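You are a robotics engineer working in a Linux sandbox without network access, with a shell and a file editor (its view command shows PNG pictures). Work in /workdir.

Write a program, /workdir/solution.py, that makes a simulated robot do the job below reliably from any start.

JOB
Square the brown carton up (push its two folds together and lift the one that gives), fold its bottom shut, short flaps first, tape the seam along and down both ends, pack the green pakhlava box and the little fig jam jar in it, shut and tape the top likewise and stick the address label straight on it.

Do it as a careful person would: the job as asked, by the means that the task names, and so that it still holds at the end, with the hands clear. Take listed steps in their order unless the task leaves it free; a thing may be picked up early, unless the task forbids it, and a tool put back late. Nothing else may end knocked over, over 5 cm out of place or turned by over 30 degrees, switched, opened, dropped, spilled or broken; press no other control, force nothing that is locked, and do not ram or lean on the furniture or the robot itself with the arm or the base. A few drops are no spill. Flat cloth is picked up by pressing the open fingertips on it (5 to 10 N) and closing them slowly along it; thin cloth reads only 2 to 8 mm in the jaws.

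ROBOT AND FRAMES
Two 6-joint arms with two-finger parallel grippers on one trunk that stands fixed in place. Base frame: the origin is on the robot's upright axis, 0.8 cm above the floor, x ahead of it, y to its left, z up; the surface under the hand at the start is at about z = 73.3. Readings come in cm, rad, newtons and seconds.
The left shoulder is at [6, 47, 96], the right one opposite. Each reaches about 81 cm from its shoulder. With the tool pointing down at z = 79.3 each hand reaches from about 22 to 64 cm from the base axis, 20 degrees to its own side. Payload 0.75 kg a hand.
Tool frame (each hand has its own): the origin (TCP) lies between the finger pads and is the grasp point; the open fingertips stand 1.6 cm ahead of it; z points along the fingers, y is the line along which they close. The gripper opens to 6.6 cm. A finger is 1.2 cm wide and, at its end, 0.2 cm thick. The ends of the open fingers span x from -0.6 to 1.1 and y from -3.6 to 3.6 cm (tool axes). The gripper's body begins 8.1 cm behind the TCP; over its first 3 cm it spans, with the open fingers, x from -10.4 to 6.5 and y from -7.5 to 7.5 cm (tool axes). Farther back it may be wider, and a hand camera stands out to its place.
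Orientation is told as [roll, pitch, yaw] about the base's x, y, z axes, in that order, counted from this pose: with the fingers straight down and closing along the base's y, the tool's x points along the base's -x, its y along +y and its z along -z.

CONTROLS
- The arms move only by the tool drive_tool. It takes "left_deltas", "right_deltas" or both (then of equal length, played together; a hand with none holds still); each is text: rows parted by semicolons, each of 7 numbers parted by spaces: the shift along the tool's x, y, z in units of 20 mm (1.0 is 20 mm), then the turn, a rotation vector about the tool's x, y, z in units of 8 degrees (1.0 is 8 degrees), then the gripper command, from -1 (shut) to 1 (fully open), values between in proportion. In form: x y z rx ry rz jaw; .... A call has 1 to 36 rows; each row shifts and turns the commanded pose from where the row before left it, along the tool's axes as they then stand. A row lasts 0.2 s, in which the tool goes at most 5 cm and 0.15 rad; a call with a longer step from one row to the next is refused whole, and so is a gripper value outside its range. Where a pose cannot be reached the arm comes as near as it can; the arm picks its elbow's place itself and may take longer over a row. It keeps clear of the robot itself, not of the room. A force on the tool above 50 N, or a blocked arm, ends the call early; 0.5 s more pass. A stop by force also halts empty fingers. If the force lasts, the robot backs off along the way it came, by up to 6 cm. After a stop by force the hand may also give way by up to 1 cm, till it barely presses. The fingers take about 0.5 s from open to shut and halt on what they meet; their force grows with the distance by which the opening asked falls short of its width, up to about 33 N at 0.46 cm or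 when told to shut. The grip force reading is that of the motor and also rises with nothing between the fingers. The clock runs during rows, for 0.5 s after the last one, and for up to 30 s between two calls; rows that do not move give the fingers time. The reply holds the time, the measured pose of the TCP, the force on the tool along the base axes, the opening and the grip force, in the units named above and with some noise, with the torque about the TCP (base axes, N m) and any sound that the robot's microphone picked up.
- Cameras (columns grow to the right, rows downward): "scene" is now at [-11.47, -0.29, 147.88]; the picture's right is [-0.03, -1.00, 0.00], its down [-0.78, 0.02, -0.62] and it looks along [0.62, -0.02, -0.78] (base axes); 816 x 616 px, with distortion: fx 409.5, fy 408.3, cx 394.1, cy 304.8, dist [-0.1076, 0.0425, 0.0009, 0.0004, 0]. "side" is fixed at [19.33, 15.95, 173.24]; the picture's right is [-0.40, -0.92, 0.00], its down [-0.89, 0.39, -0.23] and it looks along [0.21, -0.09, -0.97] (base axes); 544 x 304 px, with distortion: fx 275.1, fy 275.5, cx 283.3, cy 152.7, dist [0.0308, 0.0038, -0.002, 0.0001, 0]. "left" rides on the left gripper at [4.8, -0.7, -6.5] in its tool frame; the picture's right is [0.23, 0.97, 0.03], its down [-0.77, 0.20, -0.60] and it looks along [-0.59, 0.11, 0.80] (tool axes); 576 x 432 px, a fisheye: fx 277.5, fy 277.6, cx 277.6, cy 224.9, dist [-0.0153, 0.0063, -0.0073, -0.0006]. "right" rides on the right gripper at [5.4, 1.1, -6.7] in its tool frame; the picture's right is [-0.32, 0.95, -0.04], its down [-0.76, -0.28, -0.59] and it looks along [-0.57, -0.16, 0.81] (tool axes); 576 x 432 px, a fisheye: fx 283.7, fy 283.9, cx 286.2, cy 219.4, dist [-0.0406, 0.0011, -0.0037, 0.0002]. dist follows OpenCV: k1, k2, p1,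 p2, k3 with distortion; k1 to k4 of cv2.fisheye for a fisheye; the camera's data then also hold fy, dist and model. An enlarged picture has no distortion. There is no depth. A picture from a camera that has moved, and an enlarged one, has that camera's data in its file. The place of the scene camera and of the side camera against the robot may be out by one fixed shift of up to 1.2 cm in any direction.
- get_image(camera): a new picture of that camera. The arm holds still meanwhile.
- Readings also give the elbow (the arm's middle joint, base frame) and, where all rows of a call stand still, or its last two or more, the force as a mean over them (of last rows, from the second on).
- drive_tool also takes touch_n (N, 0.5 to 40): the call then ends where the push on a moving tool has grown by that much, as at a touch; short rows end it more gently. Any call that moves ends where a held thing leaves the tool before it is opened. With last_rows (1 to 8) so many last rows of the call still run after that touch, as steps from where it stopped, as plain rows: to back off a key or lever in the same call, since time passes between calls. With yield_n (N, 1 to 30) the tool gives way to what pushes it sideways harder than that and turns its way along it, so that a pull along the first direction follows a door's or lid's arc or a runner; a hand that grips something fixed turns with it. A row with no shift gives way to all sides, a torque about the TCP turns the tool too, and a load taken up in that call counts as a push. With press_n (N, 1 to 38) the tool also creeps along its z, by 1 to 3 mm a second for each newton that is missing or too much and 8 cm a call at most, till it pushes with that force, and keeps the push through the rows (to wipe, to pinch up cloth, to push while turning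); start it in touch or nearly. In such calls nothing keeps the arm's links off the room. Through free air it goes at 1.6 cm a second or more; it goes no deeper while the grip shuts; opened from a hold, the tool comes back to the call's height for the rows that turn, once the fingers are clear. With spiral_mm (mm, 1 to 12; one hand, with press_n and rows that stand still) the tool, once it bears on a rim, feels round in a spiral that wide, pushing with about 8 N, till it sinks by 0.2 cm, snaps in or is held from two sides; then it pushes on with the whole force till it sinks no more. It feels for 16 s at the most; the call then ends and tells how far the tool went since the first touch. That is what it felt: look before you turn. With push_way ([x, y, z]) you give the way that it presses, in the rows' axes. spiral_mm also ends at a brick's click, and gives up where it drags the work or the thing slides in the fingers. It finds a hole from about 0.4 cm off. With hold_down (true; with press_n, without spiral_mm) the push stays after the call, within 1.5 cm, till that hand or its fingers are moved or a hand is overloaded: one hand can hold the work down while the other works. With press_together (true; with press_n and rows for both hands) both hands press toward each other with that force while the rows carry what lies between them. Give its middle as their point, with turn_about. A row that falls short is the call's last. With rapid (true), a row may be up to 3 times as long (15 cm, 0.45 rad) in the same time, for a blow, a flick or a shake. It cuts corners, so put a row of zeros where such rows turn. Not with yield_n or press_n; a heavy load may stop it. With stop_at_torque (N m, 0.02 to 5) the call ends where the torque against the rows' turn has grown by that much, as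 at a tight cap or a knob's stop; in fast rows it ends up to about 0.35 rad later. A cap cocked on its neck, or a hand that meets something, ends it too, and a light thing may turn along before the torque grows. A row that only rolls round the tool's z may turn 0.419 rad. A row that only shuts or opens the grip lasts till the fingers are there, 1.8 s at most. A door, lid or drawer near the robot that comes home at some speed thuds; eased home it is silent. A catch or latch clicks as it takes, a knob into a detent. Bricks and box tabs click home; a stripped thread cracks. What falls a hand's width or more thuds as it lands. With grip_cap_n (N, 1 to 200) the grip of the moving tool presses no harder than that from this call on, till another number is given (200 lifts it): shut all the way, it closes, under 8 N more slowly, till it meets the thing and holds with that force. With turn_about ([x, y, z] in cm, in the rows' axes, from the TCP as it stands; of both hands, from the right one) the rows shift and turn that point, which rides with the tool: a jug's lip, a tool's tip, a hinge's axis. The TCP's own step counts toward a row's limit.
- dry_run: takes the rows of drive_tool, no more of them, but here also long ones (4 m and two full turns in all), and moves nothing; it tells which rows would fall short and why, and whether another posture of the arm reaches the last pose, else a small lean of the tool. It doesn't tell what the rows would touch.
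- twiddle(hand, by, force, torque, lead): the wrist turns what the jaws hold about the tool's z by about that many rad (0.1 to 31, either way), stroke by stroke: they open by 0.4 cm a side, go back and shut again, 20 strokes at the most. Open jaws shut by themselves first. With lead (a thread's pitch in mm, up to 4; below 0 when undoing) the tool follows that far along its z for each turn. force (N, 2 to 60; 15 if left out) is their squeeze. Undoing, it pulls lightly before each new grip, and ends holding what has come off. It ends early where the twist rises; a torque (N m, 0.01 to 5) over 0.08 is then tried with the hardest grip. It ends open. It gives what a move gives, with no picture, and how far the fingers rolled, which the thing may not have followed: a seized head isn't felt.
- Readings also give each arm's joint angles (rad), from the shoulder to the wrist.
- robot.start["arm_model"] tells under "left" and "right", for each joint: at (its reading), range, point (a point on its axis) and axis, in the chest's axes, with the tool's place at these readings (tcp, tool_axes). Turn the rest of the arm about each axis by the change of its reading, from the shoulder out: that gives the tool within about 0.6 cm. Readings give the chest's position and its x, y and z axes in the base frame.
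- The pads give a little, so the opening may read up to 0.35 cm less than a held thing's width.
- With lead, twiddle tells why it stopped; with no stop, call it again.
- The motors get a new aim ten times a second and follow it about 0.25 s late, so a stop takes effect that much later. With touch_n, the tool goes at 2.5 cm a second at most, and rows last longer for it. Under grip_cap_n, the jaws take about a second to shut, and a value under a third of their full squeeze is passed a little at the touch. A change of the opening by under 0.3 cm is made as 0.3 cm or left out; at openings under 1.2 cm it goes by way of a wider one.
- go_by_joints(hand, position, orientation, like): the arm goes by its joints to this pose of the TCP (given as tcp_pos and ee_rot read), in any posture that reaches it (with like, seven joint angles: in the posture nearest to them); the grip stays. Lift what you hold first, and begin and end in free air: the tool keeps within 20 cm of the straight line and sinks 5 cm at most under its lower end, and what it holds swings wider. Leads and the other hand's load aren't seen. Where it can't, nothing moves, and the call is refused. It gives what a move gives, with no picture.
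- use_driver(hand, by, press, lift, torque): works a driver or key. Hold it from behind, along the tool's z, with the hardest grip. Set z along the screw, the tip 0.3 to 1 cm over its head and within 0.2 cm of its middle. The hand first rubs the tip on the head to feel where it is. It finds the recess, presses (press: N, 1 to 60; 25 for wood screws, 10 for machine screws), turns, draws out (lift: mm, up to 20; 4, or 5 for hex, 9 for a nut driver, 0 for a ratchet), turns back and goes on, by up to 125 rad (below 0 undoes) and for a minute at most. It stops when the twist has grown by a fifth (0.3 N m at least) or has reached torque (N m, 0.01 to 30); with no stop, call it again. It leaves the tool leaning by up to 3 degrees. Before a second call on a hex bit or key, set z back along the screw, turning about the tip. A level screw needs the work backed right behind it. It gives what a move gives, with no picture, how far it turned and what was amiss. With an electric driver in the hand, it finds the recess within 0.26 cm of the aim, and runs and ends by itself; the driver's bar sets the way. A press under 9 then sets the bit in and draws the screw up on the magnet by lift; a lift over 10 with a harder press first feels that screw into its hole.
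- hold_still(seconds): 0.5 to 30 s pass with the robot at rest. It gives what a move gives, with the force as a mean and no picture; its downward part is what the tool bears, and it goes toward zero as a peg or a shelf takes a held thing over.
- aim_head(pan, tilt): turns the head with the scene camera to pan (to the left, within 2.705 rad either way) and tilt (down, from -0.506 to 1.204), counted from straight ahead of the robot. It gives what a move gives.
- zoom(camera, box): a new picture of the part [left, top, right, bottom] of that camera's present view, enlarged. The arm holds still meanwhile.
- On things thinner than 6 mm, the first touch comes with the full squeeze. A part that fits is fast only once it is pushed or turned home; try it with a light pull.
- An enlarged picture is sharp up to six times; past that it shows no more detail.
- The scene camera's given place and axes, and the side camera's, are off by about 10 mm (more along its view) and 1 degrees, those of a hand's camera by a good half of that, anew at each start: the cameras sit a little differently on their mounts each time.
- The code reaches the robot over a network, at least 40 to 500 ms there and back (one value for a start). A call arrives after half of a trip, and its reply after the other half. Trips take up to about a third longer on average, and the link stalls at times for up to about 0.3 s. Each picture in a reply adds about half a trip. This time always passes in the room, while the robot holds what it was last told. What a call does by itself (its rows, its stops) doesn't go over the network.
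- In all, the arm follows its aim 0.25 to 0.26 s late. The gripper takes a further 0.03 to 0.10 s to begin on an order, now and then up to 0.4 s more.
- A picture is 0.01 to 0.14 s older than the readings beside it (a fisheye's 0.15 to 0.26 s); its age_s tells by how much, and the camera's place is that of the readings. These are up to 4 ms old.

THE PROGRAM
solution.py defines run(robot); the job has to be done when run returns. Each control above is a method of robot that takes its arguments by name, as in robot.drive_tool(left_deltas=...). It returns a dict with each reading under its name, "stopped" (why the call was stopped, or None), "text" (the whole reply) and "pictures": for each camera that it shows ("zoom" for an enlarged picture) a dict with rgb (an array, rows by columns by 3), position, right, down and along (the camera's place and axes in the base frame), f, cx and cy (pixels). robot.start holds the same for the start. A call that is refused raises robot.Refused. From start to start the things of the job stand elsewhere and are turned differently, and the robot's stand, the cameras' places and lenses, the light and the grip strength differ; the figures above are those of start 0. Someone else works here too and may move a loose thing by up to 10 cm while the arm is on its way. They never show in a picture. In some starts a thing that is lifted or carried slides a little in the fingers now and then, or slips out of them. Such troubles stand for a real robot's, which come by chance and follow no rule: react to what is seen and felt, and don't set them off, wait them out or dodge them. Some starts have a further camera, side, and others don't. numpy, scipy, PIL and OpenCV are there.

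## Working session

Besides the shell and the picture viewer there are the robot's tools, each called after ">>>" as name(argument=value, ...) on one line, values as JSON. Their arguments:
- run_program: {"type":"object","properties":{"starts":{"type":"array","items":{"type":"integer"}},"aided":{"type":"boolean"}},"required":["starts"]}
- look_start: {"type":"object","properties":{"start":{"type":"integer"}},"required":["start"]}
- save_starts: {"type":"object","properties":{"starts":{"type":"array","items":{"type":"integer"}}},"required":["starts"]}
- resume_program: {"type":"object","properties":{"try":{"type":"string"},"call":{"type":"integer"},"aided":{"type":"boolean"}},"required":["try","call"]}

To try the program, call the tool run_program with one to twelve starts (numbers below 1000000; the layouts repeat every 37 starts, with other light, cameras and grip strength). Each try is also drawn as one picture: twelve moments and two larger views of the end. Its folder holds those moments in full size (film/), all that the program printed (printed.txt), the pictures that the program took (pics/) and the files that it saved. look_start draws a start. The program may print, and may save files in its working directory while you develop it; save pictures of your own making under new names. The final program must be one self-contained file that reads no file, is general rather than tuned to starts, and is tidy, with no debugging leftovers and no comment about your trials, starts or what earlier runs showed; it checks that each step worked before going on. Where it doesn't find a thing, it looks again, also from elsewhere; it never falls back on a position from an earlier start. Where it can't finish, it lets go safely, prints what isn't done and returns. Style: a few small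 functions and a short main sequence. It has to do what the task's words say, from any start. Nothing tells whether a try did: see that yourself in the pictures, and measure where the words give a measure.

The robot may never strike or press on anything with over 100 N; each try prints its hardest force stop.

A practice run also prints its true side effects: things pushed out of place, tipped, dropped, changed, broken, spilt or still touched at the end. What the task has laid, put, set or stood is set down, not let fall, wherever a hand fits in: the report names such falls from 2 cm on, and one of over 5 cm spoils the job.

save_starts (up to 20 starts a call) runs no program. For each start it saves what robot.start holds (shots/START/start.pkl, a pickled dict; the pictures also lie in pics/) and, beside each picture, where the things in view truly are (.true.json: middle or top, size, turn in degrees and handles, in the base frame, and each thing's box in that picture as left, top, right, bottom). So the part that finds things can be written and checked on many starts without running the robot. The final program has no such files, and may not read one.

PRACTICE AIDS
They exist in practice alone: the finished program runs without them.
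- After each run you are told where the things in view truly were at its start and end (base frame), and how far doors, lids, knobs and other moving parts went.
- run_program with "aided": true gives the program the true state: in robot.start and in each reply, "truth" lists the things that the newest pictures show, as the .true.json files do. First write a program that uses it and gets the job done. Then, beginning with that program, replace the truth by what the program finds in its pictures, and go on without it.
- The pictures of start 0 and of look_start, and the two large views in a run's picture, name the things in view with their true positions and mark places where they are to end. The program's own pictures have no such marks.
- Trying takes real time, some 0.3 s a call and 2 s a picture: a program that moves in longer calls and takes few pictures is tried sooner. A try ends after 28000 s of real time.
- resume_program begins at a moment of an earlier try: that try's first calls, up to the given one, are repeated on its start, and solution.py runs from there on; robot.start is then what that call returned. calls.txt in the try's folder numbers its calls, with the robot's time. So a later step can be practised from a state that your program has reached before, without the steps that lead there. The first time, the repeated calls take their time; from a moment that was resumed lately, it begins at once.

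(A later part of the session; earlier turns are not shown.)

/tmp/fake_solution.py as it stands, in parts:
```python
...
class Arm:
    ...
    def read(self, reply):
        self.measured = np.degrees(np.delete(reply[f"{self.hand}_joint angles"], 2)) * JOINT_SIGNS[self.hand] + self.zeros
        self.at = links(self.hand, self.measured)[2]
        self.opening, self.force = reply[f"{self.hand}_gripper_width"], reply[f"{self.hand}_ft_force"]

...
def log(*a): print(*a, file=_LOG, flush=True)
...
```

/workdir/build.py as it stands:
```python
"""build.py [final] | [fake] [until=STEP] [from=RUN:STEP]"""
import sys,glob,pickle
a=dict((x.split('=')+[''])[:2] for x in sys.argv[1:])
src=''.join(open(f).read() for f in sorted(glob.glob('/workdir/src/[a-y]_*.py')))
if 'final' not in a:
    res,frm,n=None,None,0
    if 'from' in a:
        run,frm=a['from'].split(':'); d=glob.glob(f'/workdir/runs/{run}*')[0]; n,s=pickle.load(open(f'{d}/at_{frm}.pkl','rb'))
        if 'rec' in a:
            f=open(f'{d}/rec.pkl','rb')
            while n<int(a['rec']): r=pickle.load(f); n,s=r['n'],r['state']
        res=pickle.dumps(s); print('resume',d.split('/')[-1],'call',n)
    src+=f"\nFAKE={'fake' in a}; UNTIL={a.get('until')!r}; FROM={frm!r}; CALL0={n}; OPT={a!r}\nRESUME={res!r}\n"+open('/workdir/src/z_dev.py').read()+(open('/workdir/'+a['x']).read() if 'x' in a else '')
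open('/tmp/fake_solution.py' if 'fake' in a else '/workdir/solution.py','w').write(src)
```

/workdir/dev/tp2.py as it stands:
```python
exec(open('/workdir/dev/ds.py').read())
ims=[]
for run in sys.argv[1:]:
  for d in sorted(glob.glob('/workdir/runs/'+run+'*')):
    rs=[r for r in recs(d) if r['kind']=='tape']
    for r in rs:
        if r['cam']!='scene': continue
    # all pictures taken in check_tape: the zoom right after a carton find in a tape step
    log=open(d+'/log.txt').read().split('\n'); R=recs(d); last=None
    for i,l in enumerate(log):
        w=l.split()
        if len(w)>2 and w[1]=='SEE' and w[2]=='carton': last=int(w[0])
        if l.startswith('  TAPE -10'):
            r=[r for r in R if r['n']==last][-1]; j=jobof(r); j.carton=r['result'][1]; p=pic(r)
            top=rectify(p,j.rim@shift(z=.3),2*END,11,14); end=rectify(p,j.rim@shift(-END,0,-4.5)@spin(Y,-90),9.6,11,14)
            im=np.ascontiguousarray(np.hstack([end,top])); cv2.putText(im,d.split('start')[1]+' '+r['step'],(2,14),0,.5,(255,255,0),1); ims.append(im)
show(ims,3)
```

```bash
cd /workdir && cp -r src src_125; python3 dev/tp2.py 125; grep -n "385\|387\|388\|389" runs/125_start79/log.txt | grep SEE | cut -c1-160
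```

```text
432:  385 SEE gun s q0.57 45.8,-45.5,74.4/86 d -0.1,0.0,0.0/-1 v 100,100 err -0.4,-0.0/-1.0 
433:  385 SEE gun s q0.27 44.2,-43.8,74.4/97 d 1.5,1.7,0.0/10 v 100,100 err -2.0,1.7/10.1 
434:  385 SEE gun s q0.18 44.7,-44.3,74.4/114 d 1.0,1.2,0.0/27 v 100,100 err -1.5,1.2/27.2 
436:  387 SEE gun s q0.86 45.7,-45.3,74.4/88 d 0.1,0.1,0.0/1 v 100,100 err -0.5,0.2/0.9 
437:  387 SEE gun s q0.51 43.6,-47.7,74.4/100 d -2.4,2.1,0.0/13 v 100,100 err -2.6,-2.2/13.0 
438:  387 SEE gun s q0.58 50.4,-46.5,74.4/87 d -0.9,-4.7,0.0/-0 v 100,100 err 4.2,-1.0/-0.1 
439:  388 SEE gun s q1.10 45.8,-45.4,74.4/87 d -0.1,-0.0,0.0/-0 v 100,100 err -0.4,0.1/0.5 
```

View /workdir/m.png

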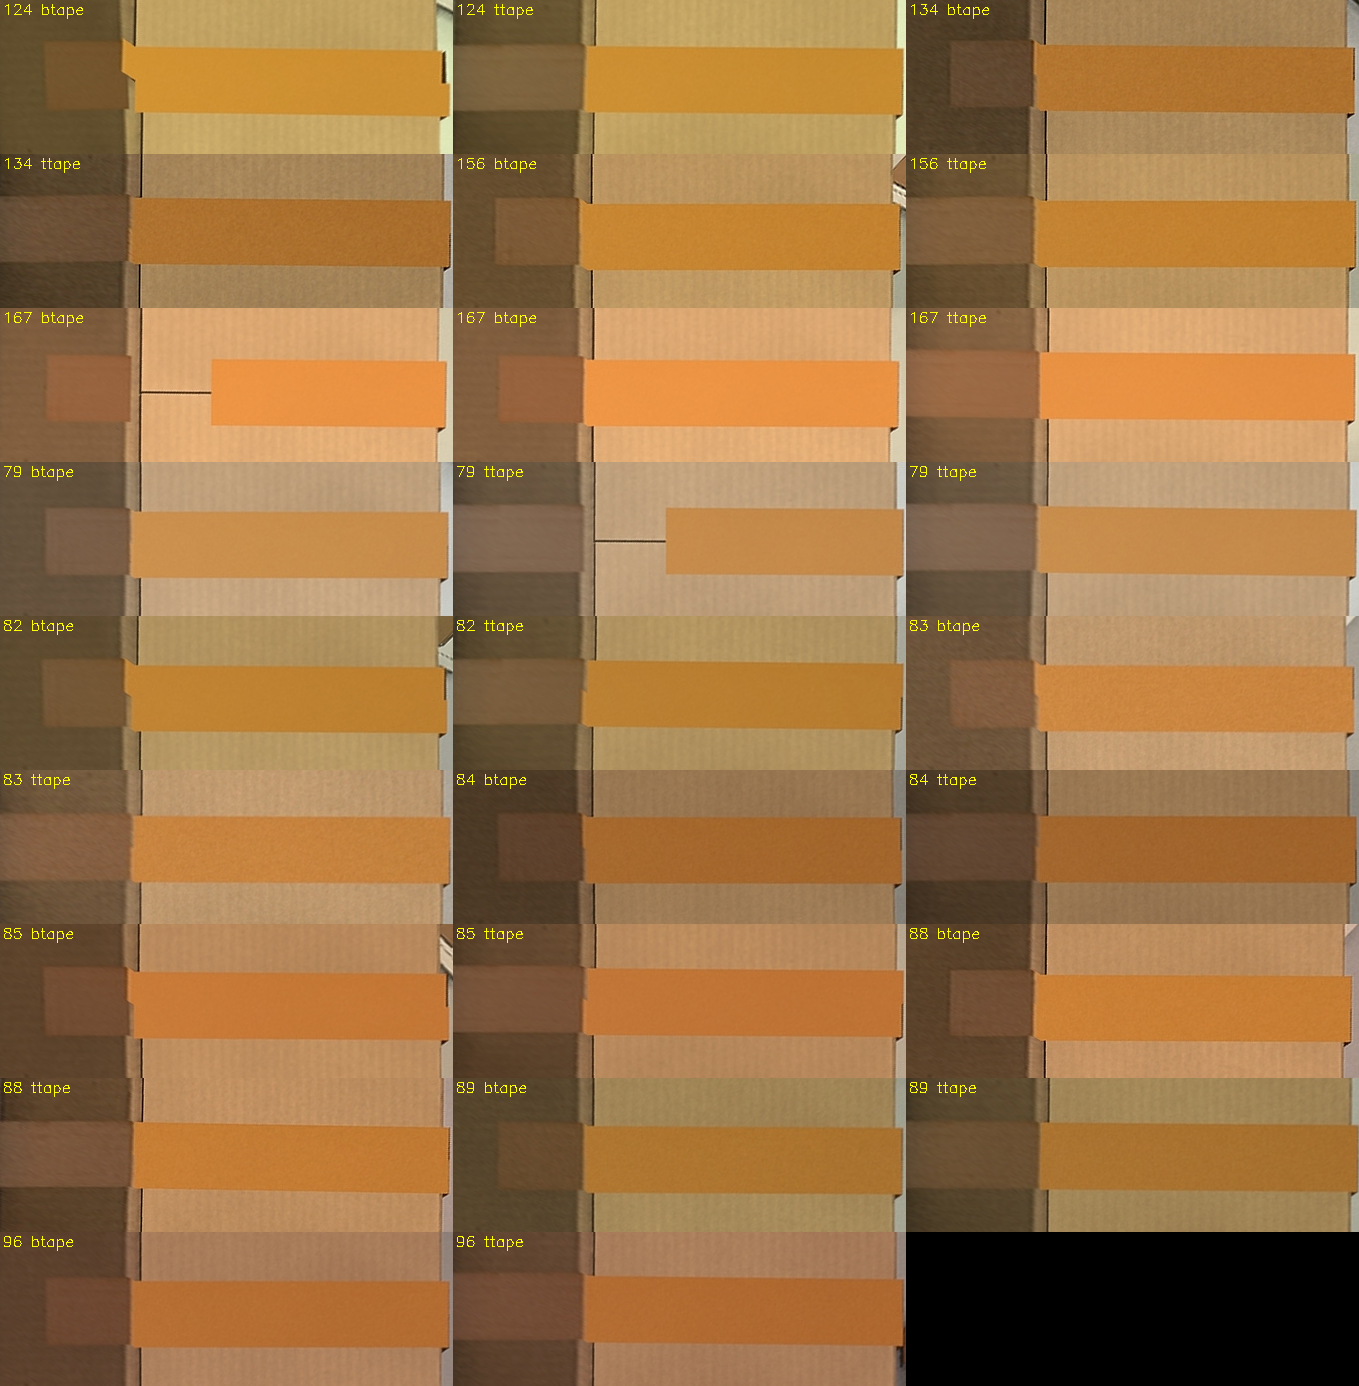

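```bash
cd /workdir && cat > /tmp/c.py <<'E'
import glob,re,sys
for f in sorted(glob.glob('/workdir/runs/12[35]_start*/log.txt')):
    L=open(f).read().split('\n'); cur=None; out=[]
    for i,l in enumerate(L):
        if l.startswith('STEP'): step=l.split()[1]
        if l.strip().startswith('gun: grip'):
            if cur is None or cur['r']: cur=dict(step=step,r=[],ok='?',p=[]); out.append(cur)
            cur['dip']=l.split()[4]
        if l.startswith('    roller') and cur: cur['r'].append((l.split()[1],re.findall(r'r e=(\S+) r\d+ F=(\S+) w(\S+)',L[i-1])[0]))
        if ' peek ' in l and cur: cur['p'].append((cur['r'][-1],l.split()))
        if 'TAPE' in l and cur: cur['ok']='ok' if 'True' in l else 'BAD'+l.split()[1]
    for c in out:
        if len(c['p'])>3: print(f.split('/')[-2].replace('start',''),c['step'][0],c['dip'],c['ok'],' | '.join('read %s ez %s w%s true x%s lean %s tilt %s steer %s'%(r[0],r[1][0].split(',')[2],r[1][2],p[3].split(',')[0],p[5],p[7],p[9]) for r,p in c['p'][2:4]), c['p'][4][1][3])
E
python3 /tmp/c.py
```

```text
123_124 b 58 ok read 3.4,-0.0,1.2 ez -0.1 w2.2 true x3.1 lean -17 tilt -0 steer -2 | read -8.9,-0.1,0.3 ez -0.2 w2.2 true x-8.2 lean 25 tilt 0 steer 0 -12.6,0.4,-1.2
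123_124 t 59 BAD-10 read 3.1,0.1,1.3 ez -0.0 w2.5 true x6.5 lean -5 tilt 5 steer 4 | read -9.8,0.6,-0.7 ez -1.0 w2.5 true x-7.2 lean 30 tilt 4 steer -0 -12.6,0.9,-1.4
123_124 t 68 ok read 2.7,0.1,1.4 ez 0.1 w2.2 true x1.9 lean -19 tilt 0 steer -0 | read -9.4,-0.1,-0.1 ez -0.6 w2.3 true x-8.2 lean 27 tilt 1 steer -0 -12.7,0.6,-1.5
123_134 b 74 ? read 2.6,-0.1,1.2 ez -0.0 w2.2 true x2.4 lean -18 tilt -1 steer 1 | read -9.5,0.1,-0.2 ez -0.6 w2.3 true x-7.7 lean 26 tilt 1 steer 3 -12.5,-1.0,-1.2
123_134 b 75 ok read 2.6,0.6,1.1 ez -0.1 w2.2 true x2.0 lean -18 tilt 0 steer 1 | read -9.2,0.0,-0.4 ez -0.6 w2.3 true x-8.0 lean 27 tilt 1 steer 2 -12.5,-0.5,-1.5
123_134 t 73 ok read 2.7,0.3,1.3 ez 0.0 w2.2 true x2.0 lean -18 tilt -0 steer 0 | read -9.7,-0.3,-0.4 ez -0.9 w2.3 true x-8.7 lean 28 tilt 2 steer 4 -12.7,-0.1,-1.5
123_149 b 49 ok read 3.2,-0.2,1.1 ez -0.2 w2.2 true x4.4 lean -12 tilt -0 steer -1 | read -9.1,-0.4,0.3 ez -0.5 w2.2 true x-7.9 lean 27 tilt -1 steer 0 -12.6,-0.6,-1.2
123_149 t 70 ok read 3.2,0.1,1.3 ez 0.0 w2.2 true x3.5 lean -15 tilt -0 steer 0 | read -9.2,-1.0,-0.3 ez -0.9 w2.3 true x-7.6 lean 29 tilt -0 steer 1 -12.6,1.1,-1.0
123_150 b 74 ok read 2.4,-0.2,1.1 ez -0.1 w2.2 true x2.4 lean -18 tilt -0 steer 2 | read -9.7,-0.2,-0.3 ez -0.6 w2.3 true x-8.3 lean 27 tilt 1 steer 0 -12.6,0.6,-1.5
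123_150 t 74 ok read 2.6,-0.0,1.3 ez 0.1 w2.2 true x2.5 lean -17 tilt 0 steer 0 | read -9.6,-0.7,-0.3 ez -0.7 w2.3 true x-8.1 lean 28 tilt 3 steer -0 -12.6,0.4,-1.6
123_151 b 75 ok read 2.2,-0.1,0.8 ez -0.5 w2.2 true x2.8 lean -17 tilt 0 steer -1 | read -8.8,0.2,0.2 ez -0.1 w2.2 true x-8.1 lean 25 tilt 1 steer 2 -12.7,-0.4,-1.5
123_151 t 74 ok read 2.4,-0.3,1.1 ez -0.2 w2.2 true x2.5 lean -17 tilt 0 steer -1 | read -8.9,-0.1,0.5 ez -0.2 w2.2 true x-9.1 lean 25 tilt 1 steer 4 -12.5,-1.0,-1.2
123_156 b 40 BAD-11 read 3.2,-0.0,1.1 ez -0.2 w2.2 true x3.0 lean -17 tilt 0 steer -2 | read -9.2,-0.0,0.2 ez -0.3 w2.2 true x-8.1 lean 25 tilt -3 steer 3 -12.9,0.1,-0.7
123_156 b 39 ok read 2.9,-0.2,1.2 ez -0.1 w2.2 true x2.4 lean -17 tilt 1 steer 1 | read -9.0,-0.2,0.4 ez -0.3 w2.2 true x-8.1 lean 25 tilt -3 steer 2 -13.1,0.3,-1.1
123_156 t 40 BAD-11 read 3.4,0.3,1.3 ez -0.0 w2.2 true x2.9 lean -17 tilt -0 steer -2 | read -8.9,-0.2,0.4 ez -0.3 w2.2 true x-7.9 lean 26 tilt -1 steer 0 -12.8,-0.7,-0.7
123_156 t 64 ok read 2.7,0.3,1.4 ez 0.2 w2.2 true x1.8 lean -18 tilt 0 steer 0 | read -9.2,-0.5,0.0 ez -0.5 w2.3 true x-8.6 lean 26 tilt 1 steer -0 -12.7,0.1,-1.4
123_160 b 70 ok read 2.0,-0.1,1.1 ez -0.1 w2.2 true x2.4 lean -17 tilt -0 steer 0 | read -9.8,-0.1,0.4 ez 0.0 w2.2 true x-8.6 lean 26 tilt 1 steer -0 -12.7,0.3,-1.2
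123_160 t 42 ok read 3.3,0.3,1.5 ez 0.2 w2.2 true x3.6 lean -14 tilt -0 steer -0 | read -9.0,-0.4,0.6 ez -0.4 w2.2 true x-7.9 lean 28 tilt 0 steer 0 -12.9,-0.4,-1.0
123_164 b 64 ok read 3.0,0.1,1.1 ez -0.2 w2.2 true x2.8 lean -17 tilt -1 steer -1 | read -9.5,-0.4,-0.5 ez -0.8 w2.3 true x-8.0 lean 27 tilt 1 steer 1 -12.6,-0.8,-1.7
123_164 t 63 ok read 2.3,0.1,1.2 ez -0.0 w2.2 true x2.1 lean -17 tilt -1 steer -1 | read -9.6,-0.9,-0.7 ez -1.1 w2.4 true x-8.5 lean 29 tilt 0 steer 1 -12.7,-0.4,-1.6
123_167 b 41 ok read 3.1,0.2,1.6 ez 0.4 w2.2 true x3.5 lean -14 tilt 1 steer 0 | read -9.7,-0.4,0.2 ez -0.8 w2.3 true x-7.7 lean 29 tilt -1 steer -1 -12.8,0.5,-0.9
123_167 t 40 ok read 3.3,0.3,1.8 ez 0.5 w2.2 true x3.4 lean -15 tilt 1 steer 1 | read -9.7,-0.4,0.4 ez -0.8 w2.3 true x-8.1 lean 29 tilt -1 steer -2 -12.8,-0.4,-0.8
123_21 b 67 ok read 3.0,-0.1,0.9 ez -0.4 w2.2 true x2.6 lean -18 tilt -1 steer -2 | read -9.3,0.2,-0.5 ez -0.5 w2.3 true x-8.1 lean 27 tilt 1 steer 1 -12.6,-0.1,-2.1
123_21 t 38 ok read 3.1,-0.5,0.7 ez -0.6 w2.2 true x2.4 lean -18 tilt 1 steer -2 | read -8.9,0.5,-0.2 ez -0.5 w2.3 true x-8.4 lean 27 tilt -2 steer 2 -13.2,0.1,-1.3
125_124 b 70 ok read 2.9,0.0,1.2 ez -0.1 w2.2 true x2.6 lean -18 tilt -2 steer 1 | read -9.3,-0.0,-0.1 ez -0.4 w2.3 true x-8.4 lean 25 tilt -0 steer 2 -12.7,0.3,-1.2
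125_124 t 73 ok read 3.0,-0.1,1.0 ez -0.3 w2.2 true x2.6 lean -17 tilt -0 steer 1 | read -9.1,0.0,-0.6 ez -0.7 w2.4 true x-7.8 lean 28 tilt 2 steer 1 -12.6,0.8,-1.6
125_134 b 74 ok read 2.5,0.1,1.1 ez -0.2 w2.2 true x2.3 lean -18 tilt 1 steer 0 | read -9.4,0.5,-0.3 ez -0.5 w2.3 true x-8.1 lean 26 tilt 1 steer 3 -12.6,-0.9,-1.2
125_134 t 74 ok read 3.1,0.0,1.3 ez -0.0 w2.2 true x2.6 lean -17 tilt -1 steer -1 | read -9.1,-0.1,-0.5 ez -0.9 w2.3 true x-8.1 lean 28 tilt 2 steer 3 -12.6,-0.2,-1.7
125_156 b 64 ok read 2.7,0.2,1.1 ez -0.2 w2.2 true x2.6 lean -18 tilt -0 steer 0 | read -9.2,0.4,-0.1 ez -0.4 w2.3 true x-7.4 lean 27 tilt 1 steer 1 -12.6,-0.5,-1.5
125_156 t 40 ok read 3.4,0.2,1.4 ez 0.1 w2.2 true x3.1 lean -17 tilt -0 steer -0 | read -9.3,0.3,0.4 ez -0.4 w2.2 true x-8.4 lean 25 tilt -2 steer 1 -13.1,-0.1,-0.8
125_167 b 41 BAD-10 read 2.9,-0.1,1.5 ez 0.1 w2.4 true x5.9 lean -6 tilt 4 steer 5 | read -9.8,0.3,-0.1 ez -0.8 w2.4 true x-6.9 lean 30 tilt 2 steer 2 -12.9,1.0,-1.1
125_167 b 41 ok read 3.1,-0.1,1.3 ez 0.0 w2.4 true x5.4 lean -7 tilt 2 steer 3 | read -9.4,0.2,-0.1 ez -0.9 w2.4 true x-7.1 lean 30 tilt 1 steer 1 -12.8,0.5,-1.5
125_167 t 41 ok read 3.0,0.2,1.5 ez 0.2 w2.4 true x5.4 lean -7 tilt 1 steer 3 | read -9.6,0.1,0.2 ez -0.6 w2.4 true x-7.5 lean 30 tilt 1 steer 1 -12.9,0.0,-1.3
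125_79 b 68 ok read 2.7,0.2,1.2 ez -0.1 w2.2 true x2.8 lean -16 tilt -5 steer 2 | read -9.5,-1.1,-0.1 ez -0.5 w2.3 true x-8.2 lean 26 tilt -1 steer 5 -12.7,0.0,-1.2
125_79 t 66 BAD-10 read 2.6,0.1,1.2 ez -0.1 w2.5 true x6.9 lean -2 tilt 3 steer 5 | read -10.2,0.0,-1.3 ez -1.2 w2.5 true x-6.8 lean 32 tilt 4 steer 1 -12.7,0.9,-2.1
125_79 t 52 ok read 3.3,0.7,1.7 ez 0.4 w2.2 true x3.5 lean -14 tilt -1 steer 1 | read -9.5,0.0,0.7 ez -0.4 w2.2 true x-8.5 lean 26 tilt 0 steer 0 -12.6,-0.2,-0.7
125_82 b 71 ok read 2.0,0.1,1.0 ez -0.3 w2.2 true x2.3 lean -18 tilt -0 steer 0 | read -9.4,0.3,0.1 ez -0.2 w2.2 true x-8.1 lean 26 tilt 0 steer 2 -12.8,-0.4,-1.2
125_82 t 72 ok read 2.7,-0.1,1.3 ez 0.0 w2.2 true x2.7 lean -17 tilt -0 steer 1 | read -9.4,-0.1,0.1 ez -0.5 w2.3 true x-8.1 lean 27 tilt 2 steer 1 -12.7,0.3,-1.2
125_83 b 74 ok read 0.7,-0.4,1.3 ez 0.1 w2.2 true x0.4 lean -19 tilt 2 steer 5 | read -8.5,0.9,0.5 ez -0.4 w2.2 true x-7.9 lean 27 tilt 0 steer 1 -12.5,-0.2,-1.3
125_83 t 74 ok read 3.5,0.0,1.3 ez -0.0 w2.2 true x3.4 lean -16 tilt 0 steer 2 | read -8.4,0.2,0.2 ez -0.6 w2.3 true x-7.8 lean 28 tilt 1 steer 2 -12.6,-0.4,-1.3
125_84 b 40 ok read 3.1,-0.1,1.1 ez -0.2 w2.2 true x2.8 lean -16 tilt 0 steer -2 | read -9.0,0.3,0.0 ez -0.6 w2.3 true x-7.6 lean 27 tilt -2 steer 2 -13.0,-0.1,-1.6
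125_84 t 39 ok read 3.4,0.1,1.6 ez 0.3 w2.2 true x3.0 lean -16 tilt 0 steer -1 | read -8.9,0.1,0.6 ez -0.5 w2.2 true x-7.7 lean 27 tilt -1 steer 0 -13.1,-0.2,-1.2
125_85 b 74 ok read 2.6,0.0,1.2 ez -0.0 w2.2 true x2.7 lean -17 tilt -0 steer -0 | read -9.1,-0.1,0.4 ez -0.3 w2.2 true x-8.4 lean 27 tilt 1 steer 2 -12.7,0.2,-1.5
125_85 t 74 ok read 3.1,-0.1,1.3 ez 0.0 w2.2 true x3.1 lean -16 tilt 0 steer 2 | read -9.0,-0.3,0.1 ez -0.6 w2.3 true x-8.1 lean 28 tilt 2 steer 0 -12.7,0.1,-1.5
125_88 b 62 ok read 2.8,0.1,1.1 ez -0.1 w2.2 true x3.1 lean -16 tilt -3 steer -2 | read -9.3,-0.1,0.2 ez -0.3 w2.3 true x-8.3 lean 25 tilt 0 steer 3 -12.5,-0.1,-1.1
125_88 t 64 ok read 2.2,-0.3,1.0 ez -0.3 w2.2 true x2.0 lean -18 tilt 1 steer 0 | read -9.6,0.4,-0.2 ez -0.2 w2.3 true x-8.7 lean 26 tilt 1 steer 4 -12.6,-0.8,-1.1
125_89 b 74 ok read 2.7,0.2,1.3 ez 0.1 w2.2 true x2.8 lean -16 tilt -0 steer 1 | read -9.4,-0.2,-0.1 ez -0.7 w2.3 true x-8.0 lean 28 tilt 2 steer 1 -12.7,0.3,-1.7
125_89 t 73 ok read 3.0,0.2,1.7 ez 0.4 w2.2 true x3.3 lean -15 tilt 0 steer 1 | read -9.6,-0.6,0.0 ez -0.9 w2.3 true x-7.8 lean 28 tilt 3 steer 1 -12.8,0.2,-1.3
125_96 b 73 ok read 2.9,0.4,1.5 ez 0.2 w2.2 true x2.8 lean -16 tilt -1 steer 2 | read -9.7,-0.3,-0.3 ez -0.8 w2.4 true x-7.4 lean 28 tilt 3 steer 1 -12.5,0.0,-1.6
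125_96 t 72 ok read 3.0,0.3,1.4 ez 0.2 w2.2 true x2.9 lean -16 tilt -0 steer 1 | read -9.5,-0.4,-0.5 ez -1.1 w2.4 true x-7.6 lean 29 tilt 2 steer 1 -12.5,0.4,-1.5
```

```bash
cd /workdir && python3 build.py final && wc solution.py && sed -n 1,420p solution.py
```

```text
 1689 10414 82115 solution.py
"""Erects, packs, tapes and labels a carton with two arms.

Lengths are in cm, angles in degrees, forces in newtons; poses are 4 x 4 matrices, alone or stacked.
A hand's pose is that of the point between its fingertips. A carton's frame has x along its
length, from the left hand's end to the right hand's, y away from the robot and z up.
"""
from collections import namedtuple
from contextlib import suppress

import cv2
import numpy as np
from numpy.linalg import inv, norm
from scipy.optimize import differential_evolution, least_squares, lsq_linear
from scipy.spatial.transform import Rotation


class Trouble(Exception):
    """A step did not come out as it should."""


class OutOfReach(Trouble):
    """An arm could not take a pose."""


# ------------------------------------------------------------------ geometry

X, Y, Z = range(3)


def sin(angle):
    return np.sin(np.radians(angle))


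def cos(angle):
    return np.cos(np.radians(angle))


def atan(y, x):
    return np.degrees(np.arctan2(y, x))


def wrap(angle, period=360):
    return (angle + period / 2) % period - period / 2


def shift(x=0.0, y=0.0, z=0.0):
    offset = np.stack(np.broadcast_arrays(x, y, z), -1)
    frame = np.tile(np.eye(4), offset.shape[:-1] + (1, 1))
    frame[..., :3, 3] = offset
    return frame


def spin(axis, angle):
    frame, i, j = np.tile(np.eye(4), np.shape(angle) + (1, 1)), (axis + 1) % 3, (axis + 2) % 3
    frame[..., i, i] = frame[..., j, j] = cos(angle)
    frame[..., j, i], frame[..., i, j] = sin(angle), -sin(angle)
    return frame


def spot(x, y, z, yaw):
    return shift(x, y, z) @ spin(Z, yaw)


def aim(x, y, z, bearing, dip, roll=0):
    """A hand at (x, y, z) that points along the bearing and down by dip, its camera underneath."""
    return spot(x, y, z, bearing) @ spin(Y, 90 + np.asarray(dip)) @ spin(Z, roll)


def place(frame):
    return frame[..., :3, 3]


def yaw_of(frame):
    return atan(frame[..., 1, 0], frame[..., 0, 0])


def carried(frame, points):
    return np.asarray(points, float) @ np.swapaxes(frame[..., :3, :3], -1, -2) + frame[..., None, :3, 3]


def difference(goal, frame):
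    """Shift and rotation vector, in base axes, that take frame to goal."""
    turn = Rotation.from_matrix(goal[..., :3, :3] @ np.swapaxes(frame[..., :3, :3], -1, -2))
    return np.concatenate([place(goal) - place(frame), turn.as_rotvec(degrees=True)], -1)


def moved(frame, step):
    result = shift(*step[:3]) @ frame
    result[:3, :3] = Rotation.from_rotvec(step[3:], degrees=True).as_matrix() @ frame[:3, :3]
    return result


def grid(*axes):
    return [values.ravel() for values in np.meshgrid(*axes)]


def corners(size):
    return np.column_stack(grid((-0.5, 0.5), (-0.5, 0.5), (0, 1))) * size


def drum(radius, bottom, top):
    angles, heights = grid(np.arange(0, 360, 15), (bottom, top))
    return np.column_stack([radius * cos(angles), radius * sin(angles), heights])


Block = namedtuple("Block", "frame size")  # stands on its frame's origin


def clearance(balls, blocks):
    """The least gap between balls (x, y, z, radius) and blocks."""
    least = np.full(balls.shape[:-2], np.inf)
    for frame, size in blocks:
        beyond = abs(carried(inv(frame @ shift(z=size[2] / 2)), balls[..., :3])) - np.divide(size, 2)
        gaps = norm(np.maximum(beyond, 0), axis=-1) + np.minimum(beyond.max(-1), 0) - balls[..., 3]
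        least = np.minimum(least, gaps.min(-1))
    return least


def balls_at(frame, balls):
    centres = carried(frame, balls[:, :3])
    return np.concatenate([centres, np.broadcast_to(balls[:, 3:], centres.shape[:-1] + (1,))], -1)


# ------------------------------------------------------------------ the arms' build

HANDS = LEFT, RIGHT = "left", "right"
SIDES = {LEFT: 1, RIGHT: -1}
SHOULDER = {LEFT: shift(6, 47, 96), RIGHT: shift(6, -47, 96)}
JOINT_SIGNS = {LEFT: np.array([-1, 1, 1, -1, 1, -1]), RIGHT: np.ones(6)}
LOWEST, HIGHEST = np.array([[-165, -95, 40, -166, -97, -166], [165, 62, 168, 166, 118, 166]])
STRIDE = 8  # the most that a joint turns in one row
UPPER_ARM, ELBOW_OFFSET, FOREARM = 30, 5.955, 30
WRIST_TO_TIPS, TIPS_TO_TCP = shift(0.35, 0, 21.52), shift(-0.35, 0, -1.55)
STIFFNESS = np.radians([70, 265, 227, 78, 45, 10.4])  # N m for each degree
SAG = np.array([0, 0.15, 0.155, 0.57, 0.29, 0])  # degrees for each N m of weight
FRICTION = np.array([0.115, 0.17, 0.17, 0.115, 0.23, 0.14])
LOAD_FRICTION = np.array([0, 0.08, 0.08, 0.23, 0, 0])
PLATFORM = Block(shift(-12), (60, 140, 83.3))
BODY = [Block(shift(6, 47), (20, 20, 100)), Block(shift(6, -47), (20, 20, 100)), Block(shift(-18), (20, 30, 160))]
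HAND_BALLS = np.array(
    [(x, y, -10, 1.3) for x in (-1.2, 0.6) for y in (-6.2, -3.7, -1.2, 1.2, 3.7, 6.2)]
    + [(5, 0, -9.6, 1.1), (-8.5, 0, -13.6, 2.9), (-1.3, 0, -13, 2.9), (-0.3, 0, -17, 3), (-0.3, 0, -21.5, 3.4)])


def hand_balls(jaw):
    fingers = [(0, side * (jaw / 2 + 0.2 * radius), -depth, radius)
               for side in (-1, 1) for depth, radius in ((0.5, 0.5), (2, 1), (4, 1.7), (6.5, 2.4))]
    return np.vstack([fingers, HAND_BALLS])


def links(hand, joints):
    """The frames of the elbow, the wrist and the fingertips."""
    q = np.moveaxis(joints, -1, 0)
    elbow = SHOULDER[hand] @ spin(Z, q[0]) @ spin(Y, q[1]) @ shift(ELBOW_OFFSET, 0, UPPER_ARM)
    wrist = elbow @ spin(Y, q[2]) @ shift(z=FOREARM)
    return elbow, wrist, wrist @ spin(Z, q[3]) @ spin(Y, q[4]) @ spin(Z, q[5]) @ WRIST_TO_TIPS


def postures(hand, pose):
    """Both sets of joint angles for a pose, and the room that each has to spare, roughly in cm."""
    x, y, z = np.moveaxis(place(inv(SHOULDER[hand]) @ pose @ inv(WRIST_TO_TIPS)), -1, 0)
    upper, kink, span = np.hypot(UPPER_ARM, ELBOW_OFFSET), atan(ELBOW_OFFSET, UPPER_ARM), norm([x, y, z], axis=0)
    bend = np.degrees(np.arccos(np.clip((span ** 2 - upper ** 2 - FOREARM ** 2) / (2 * upper * FOREARM), -1, 1)))
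    lean = atan(np.hypot(x, y), z) - atan(FOREARM * sin(bend), upper + FOREARM * cos(bend))
    w = spin(Y, -lean - bend) @ spin(Z, -atan(y, x)) @ pose
    one = np.stack([atan(y, x), lean - kink, bend + kink, atan(w[..., 1, 2], w[..., 0, 2]),
                    atan(norm(w[..., :2, 2], axis=-1), w[..., 2, 2]), atan(w[..., 2, 1], -w[..., 2, 0])], -1)
    both = np.stack([one, wrap(one * [1, 1, 1, 1, -1, 1] + [0, 0, 0, 180, 0, 180])])
    room = np.minimum(both - LOWEST, HIGHEST - both)[..., [1, 3, 4, 5]].min(-1) / 2
    return both, np.minimum(room, np.minimum(59 - span, span - 16))


def jacobian(hand, joints, point=np.eye(4)):
    poses = links(hand, joints + 0.01 * np.eye(7, 6))[2] @ point
    return poses[6], difference(poses[:6], poses[6]).T / 0.01


def past_straight_wrist(before, after):
    """The least change to the joints by which a row has the wrist straight neither halfway nor at its end."""
    bend = next(bend for bend in (0, 0.4, -0.4, 0.8, -0.8, 1.3, -1.3) if min(abs(after[4] + bend), abs(before[4] + after[4] + bend) / 2) > 0.39)
    return bend * np.eye(6)[4]


def weight_torques(hand, joints, load):
    elbow, wrist, tips = (place(frame)[:, 2] for frame in links(hand, joints + 0.01 * np.eye(7, 6)))
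    energy = 0.0981 * (0.7 * elbow + 0.92 * wrist + (0.28 + load) * tips)
    return (energy[:6] - energy[6]) / np.radians(0.01)


# ------------------------------------------------------------------ moving the arms

Way = namedtuple("Way", "poses jaw push", defaults=(None, 0))  # jaw: opening; push: force in base axes
Load = namedtuple("Load", "name thing grip mass balls nose", defaults=[np.eye(4)])  # grip, nose: in the thing's frame
NO_LOAD = Load(None, None, np.eye(4), 0, np.empty((0, 4)))
ROW_TIME, ROWS_PER_CALL, WIDE_OPEN = 0.2, 36, 6.6


class Arm:
    """One arm: what it was last told, and how to tell it more."""

    def __init__(self, hand, reply):
        self.hand, self.load = hand, NO_LOAD
        self.zeros = np.zeros(6)  # what the joints' readings are out by
        self.read(reply)
        self.jaw = self.opening
        self.start_anew()

    def read(self, reply):
        self.measured = np.degrees(np.delete(reply[f"{self.hand}_joint angles"], 2)) * JOINT_SIGNS[self.hand] + self.zeros
        self.at = links(self.hand, self.measured)[2]
        self.opening, self.force = reply[f"{self.hand}_gripper_width"], reply[f"{self.hand}_ft_force"]

    @property
    def nose(self):
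        """Where the hand, or what it holds, meets the work; in the hand's frame."""
        return inv(self.load.grip) @ self.load.nose

    @property
    def lost_load(self):
        return self.load.mass and self.opening < 1

    def tcp(self, joints):
        """The pose that the robot reads at these joint angles."""
        return links(self.hand, joints - self.zeros)[2] @ TIPS_TO_TCP

    def start_anew(self, lead=0):
        self.pose, self.joints, self.lead, self.sent = self.at, self.measured, lead, self.tcp(self.measured + lead)
        self.push, self.trend, self.adrift = np.zeros(3), np.zeros(6), True

    def balls(self, joints, jaw):
        _, wrist, tips = links(self.hand, joints)
        forearm = np.array([(0, 0, -depth, 4) for depth in range(5, 31, 5)])
        return np.concatenate([balls_at(tips, hand_balls(jaw)), balls_at(wrist, forearm),
                               balls_at(tips @ inv(self.load.grip), self.load.balls)], -2)

    def follow(self, pose, before):
        """Joint angles within a stride of those before. Where these can't give the pose, the hand leans about its nose."""
        lowest = LOWEST + np.array([0, 0, 20, 0, 0, 0]) * self.load.mass  # a loaded arm should not stretch
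        weights, joints = np.array([1, 1, 1, 0.07, 0.07, 0.07]), np.clip(before, lowest, HIGHEST)
        bounds = np.clip([joints - STRIDE, joints + STRIDE], lowest, HIGHEST)
        for _ in range(3):
            now, slopes = jacobian(self.hand, joints, self.nose)
            terms = np.vstack([slopes * weights[:, None], 0.003 * np.eye(6)])
            wanted = np.concatenate([difference(pose @ self.nose, now) * weights, 0.003 * (before - joints)])
            joints = joints + lsq_linear(terms, wanted, bounds - joints, "bvls").x
        return joints

    def row(self, joints, jaw, push):
        """The row that leads to these joint angles, allowing for sag, friction and the wanted push."""
        self.trend, before = np.clip(self.trend + (joints - self.joints) / 0.17, -1, 1), self.joints + self.lead
        self.joints, self.jaw, self.push = joints, jaw, push
        self.pose, slopes = links(self.hand, joints)[2], jacobian(self.hand, joints, self.nose)[1]
        weight = weight_torques(self.hand, joints, self.load.mass)
        lead = weight * SAG + self.trend * (FRICTION + abs(weight) * LOAD_FRICTION)
        lead += np.degrees(push @ slopes[:3]) / 100 / STIFFNESS
        self.lead = lead + past_straight_wrist(before - self.zeros, joints + lead - self.zeros)
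        step = difference(inv(self.sent) @ self.tcp(joints + self.lead), np.eye(4))
        step = np.round(step / max(1, norm(step[:3]) / 4.9, norm(step[3:]) / 8.5), 3)
        self.sent = self.sent @ moved(np.eye(4), step)
        return " ".join(f"{value:.6f}" for value in (*step[:3] / 2, *step[3:] / 8, np.clip(2 * jaw / WIDE_OPEN - 1, -1, 1)))

    def posture_for(self, poses):
        """Joint angles for the first of the poses from which the others are followed best."""
        between = [moved(a, part * difference(b, a)) for a, b in zip(poses, poses[1:]) for part in np.arange(0, 1, 0.2)]
        both, room = postures(self.hand, np.array([*between, poses[-1]]))
        turning = abs(np.diff(both, axis=1)).sum((1, 2)) + abs(both[:, 0] - self.joints).sum(1) / 2
        joints = both[np.argmin(turning + abs(both[:, 0, [3, 5]]).sum(1) - 400 * np.minimum(room, 0).mean(1)), 0]
        for _ in range(3):
            joints = self.follow(poses[0], joints)
        return joints

    def route(self, goal, jaw, blocks, other):
        """A path of joint angles to the goal, straight or by one waypoint, clear of blocks and the other arm."""
        spread = np.linspace(0, 1, 300)[:, None] ** 0.5 * [25, 25, 25, 50, 40, 50]
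        vias = (self.joints + goal) / 2 + np.random.default_rng(0).normal(size=spread.shape) * spread
        best = None
        for batch in np.split(np.clip(vias, LOWEST, HIGHEST), [1, 60, 120, 180, 240]):
            paths = np.concatenate([np.linspace(self.joints, batch, 16)[:-1], np.linspace(batch, goal, 16)])
            balls = self.balls(paths, jaw)
            gaps = np.minimum(clearance(balls, blocks), gap_between(balls, other))
            gone, left = (norm(balls - balls[end], axis=-1).max(-1) for end in (0, -1))
            wanted = np.minimum(3, np.minimum(gaps[0] + gone / 8, gaps[-1] + left / 8) - 0.5)
            lack = np.maximum(wanted - gaps, 0).max(0)
            costs = 300 * lack + norm(np.diff(balls, axis=0), axis=-1).max(-1).sum(0)
            pick = costs.argmin()
            if best is None or costs[pick] < best[0]:
                best = costs[pick], lack[pick], paths[:, pick]
            if best[1] < 0.1:
                break
        if best[1] > 2:
            raise Trouble(f"the {self.hand} arm finds no free way")
        return best[2]

    def paced(self, path):
        """The path at one set of joint angles for each row."""
        poses = links(self.hand, path)[2]
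        steps = difference(poses[1:], poses[:-1])
        rows = np.max([abs(np.diff(path, axis=0)).max(1) / STRIDE, norm(steps[:, :3], axis=1) / 4,
                       norm(steps[:, 3:], axis=1) / 7.5], 0) * (1.4 if self.load.name else 1)
        clock = np.cumsum([0, *rows])
        ticks = np.linspace(0, clock[-1], int(clock[-1]) + 2)[1:]
        return np.column_stack([np.interp(ticks, clock, joint) for joint in path.T])


def gap_between(balls, others):
    a, b = balls[..., :, None, :], others[..., None, :, :]
    return (norm(a[..., :3] - b[..., :3], axis=-1) - a[..., 3] - b[..., 3]).min((-1, -2))


def padded(values, length):
    return [values[min(i, len(values) - 1)] for i in range(length)]


class Arms(dict):
    """Both arms, by hand."""

    def __init__(self, robot):
        super().__init__({hand: Arm(hand, robot.start) for hand in HANDS})
        self.robot, self.snaps = robot, 0  # snaps: how often that sound was heard

    def call(self, control, **arguments):
        reply = getattr(self.robot, control)(**arguments)
        self.snaps += "snap" in reply["text"]
        halted = reply["stopped"] or "out of reach" in reply["text"]
        for arm in self.values():
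            arm.read(reply)
            if halted:
                arm.start_anew(0 if reply["stopped"] else arm.lead)
        if halted:
            raise Trouble(reply["stopped"]) if reply["stopped"] else OutOfReach("a pose was out of reach")
        if any(arm.lost_load for arm in self.values()):
            raise Trouble("something slipped out of the fingers")

    def play(self, tracks, **options):
        length = max(map(len, tracks.values()))
        for first in range(0, length, ROWS_PER_CALL):
            rows = {f"{hand}_deltas": ";".join(self[hand].row(*state) for state in padded(track, length)[first:][:ROWS_PER_CALL])
                    for hand, track in tracks.items()}
            self.call("drive_tool", **rows, **options)

    def spaced(self, ways, speed):
        """For each row along the ways, each hand's pose, opening and push."""
        stops = {}
        for hand, way in ways.items():
            arm, poses = self[hand], np.reshape(way.poses, (-1, 4, 4))
            jaws = np.broadcast_to(arm.jaw if way.jaw is None else way.jaw, len(poses))
            stops[hand] = [(arm.pose, arm.jaw, arm.push), *zip(poses, jaws, np.broadcast_to(way.push, (len(poses), 3)))]
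        length = max(map(len, stops.values()))
        for i in range(length - 1):
            legs = {hand: padded(stops[hand], length)[i:i + 2] for hand in ways}
            steps = {hand: difference(end[0], begin[0]) for hand, (begin, end) in legs.items()}
            seconds = max(max(norm(step[:3]) / speed, norm(step[3:]) / min(5 * speed, 34)) for step in steps.values())
            for part in np.linspace(0, 1, int(seconds / ROW_TIME) + 2)[1:]:
                yield {hand: (moved(begin[0], part * steps[hand]), *(a + part * (b - a) for a, b in zip(begin[1:], end[1:])))
                       for hand, (begin, end) in legs.items()}

    def glide(self, ways, speed=8):
        """Moves the hands in step and in straight lines through the poses of their ways."""
        joints = {hand: self[hand].follow(self[hand].pose, self[hand].measured) for hand in ways}
        tracks = {hand: [] for hand in ways}
        for goals in self.spaced(ways, speed):
            for _ in range(20):
                before = dict(joints)
                for hand, (pose, jaw, push) in goals.items():
                    joints[hand] = self[hand].follow(pose, before[hand])
                    tracks[hand].append((joints[hand], jaw, push))
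                if all(abs(joints[hand] - before[hand]).max() < STRIDE - 0.01 for hand in ways):
                    break
            for hand in ways:
                if norm(place((links(hand, joints[hand])[2] - goals[hand][0]) @ self[hand].nose)) > 1:
                    raise OutOfReach(f"the work is out of the {hand} hand's reach")
        self.play(tracks)

    def move(self, hand, poses, jaw=None, push=0, speed=8):
        self.glide({hand: Way(poses, jaw, push)}, speed)

    def insist(self, ways):
        """Goes pose by pose against a resistance, each time aiming farther by what was missing."""
        leads = {hand: place(self[hand].pose - self[hand].at) for hand in ways}
        for i in range(max(len(way.poses) for way in ways.values())):
            goals = {hand: way.poses[min(i, len(way.poses) - 1)] for hand, way in ways.items()}
            self.glide({hand: Way(shift(*leads[hand]) @ goals[hand]) for hand in ways}, speed=5)
            for hand in ways:
                if place(self[hand].at - self[hand].pose)[Z] > 2.1:
                    raise Trouble(f"something jams under the {hand} hand")
                lead = leads[hand] + place(goals[hand] - self[hand].at)
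                leads[hand] = lead / max(1, norm(lead) / 4)

    def travel(self, ways, blocks):
        """Takes the hands through free air to the first poses of their ways."""
        standing = {hand: arm.balls(arm.joints, arm.jaw) for hand, arm in self.items()}
        tracks = {}
        for hand, way in ways.items():
            arm, other = self[hand], RIGHT if hand == LEFT else LEFT
            jaw = arm.jaw if way.jaw is None else way.jaw
            goal = arm.posture_for(np.reshape(way.poses, (-1, 4, 4)))
            path = arm.paced(arm.route(goal, max(jaw, arm.jaw), blocks, standing[other]))
            tracks[hand] = [(joints, width, np.zeros(3)) for joints, width in zip(path, np.linspace(arm.jaw, jaw, len(path) + 1)[1:])]
            standing[hand] = arm.balls(goal, jaw)
        length = max(map(len, tracks.values()))
        sweeps = [self[hand].balls(np.array([state[0] for state in padded(track, length)]), WIDE_OPEN) for hand, track in tracks.items()]
        together = len(sweeps) == 1 or gap_between(*sweeps).min() > 2
        for group in [tracks] if together else [dict([item]) for item in tracks.items()]:
            self.sweep(group)
        for hand in ways:
            if self[hand].adrift or abs(self[hand].measured - self[hand].joints).max() > 60 or norm(place(self[hand].pose - self[hand].at)) > 1:
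                self.settle(self[hand])

    def sweep(self, tracks):
        """Plays tracks through free air. Rows may fail where a wrist is straight; that place is passed by the joints."""
        try:
            self.play(tracks)
        except OutOfReach:
            hand, track = max(tracks.items(), key=lambda item: len(item[1]))
            reached = norm(difference(links(hand, np.array([state[0] for state in track]))[2], self[hand].at), axis=1).argmin()
            tracks = {hand: track[reached + 2:] or track[-1:] for hand, track in tracks.items()}
            for hand, track in tracks.items():
                self[hand].row(*track[0])
                self.settle(self[hand])
            self.play(tracks)
```

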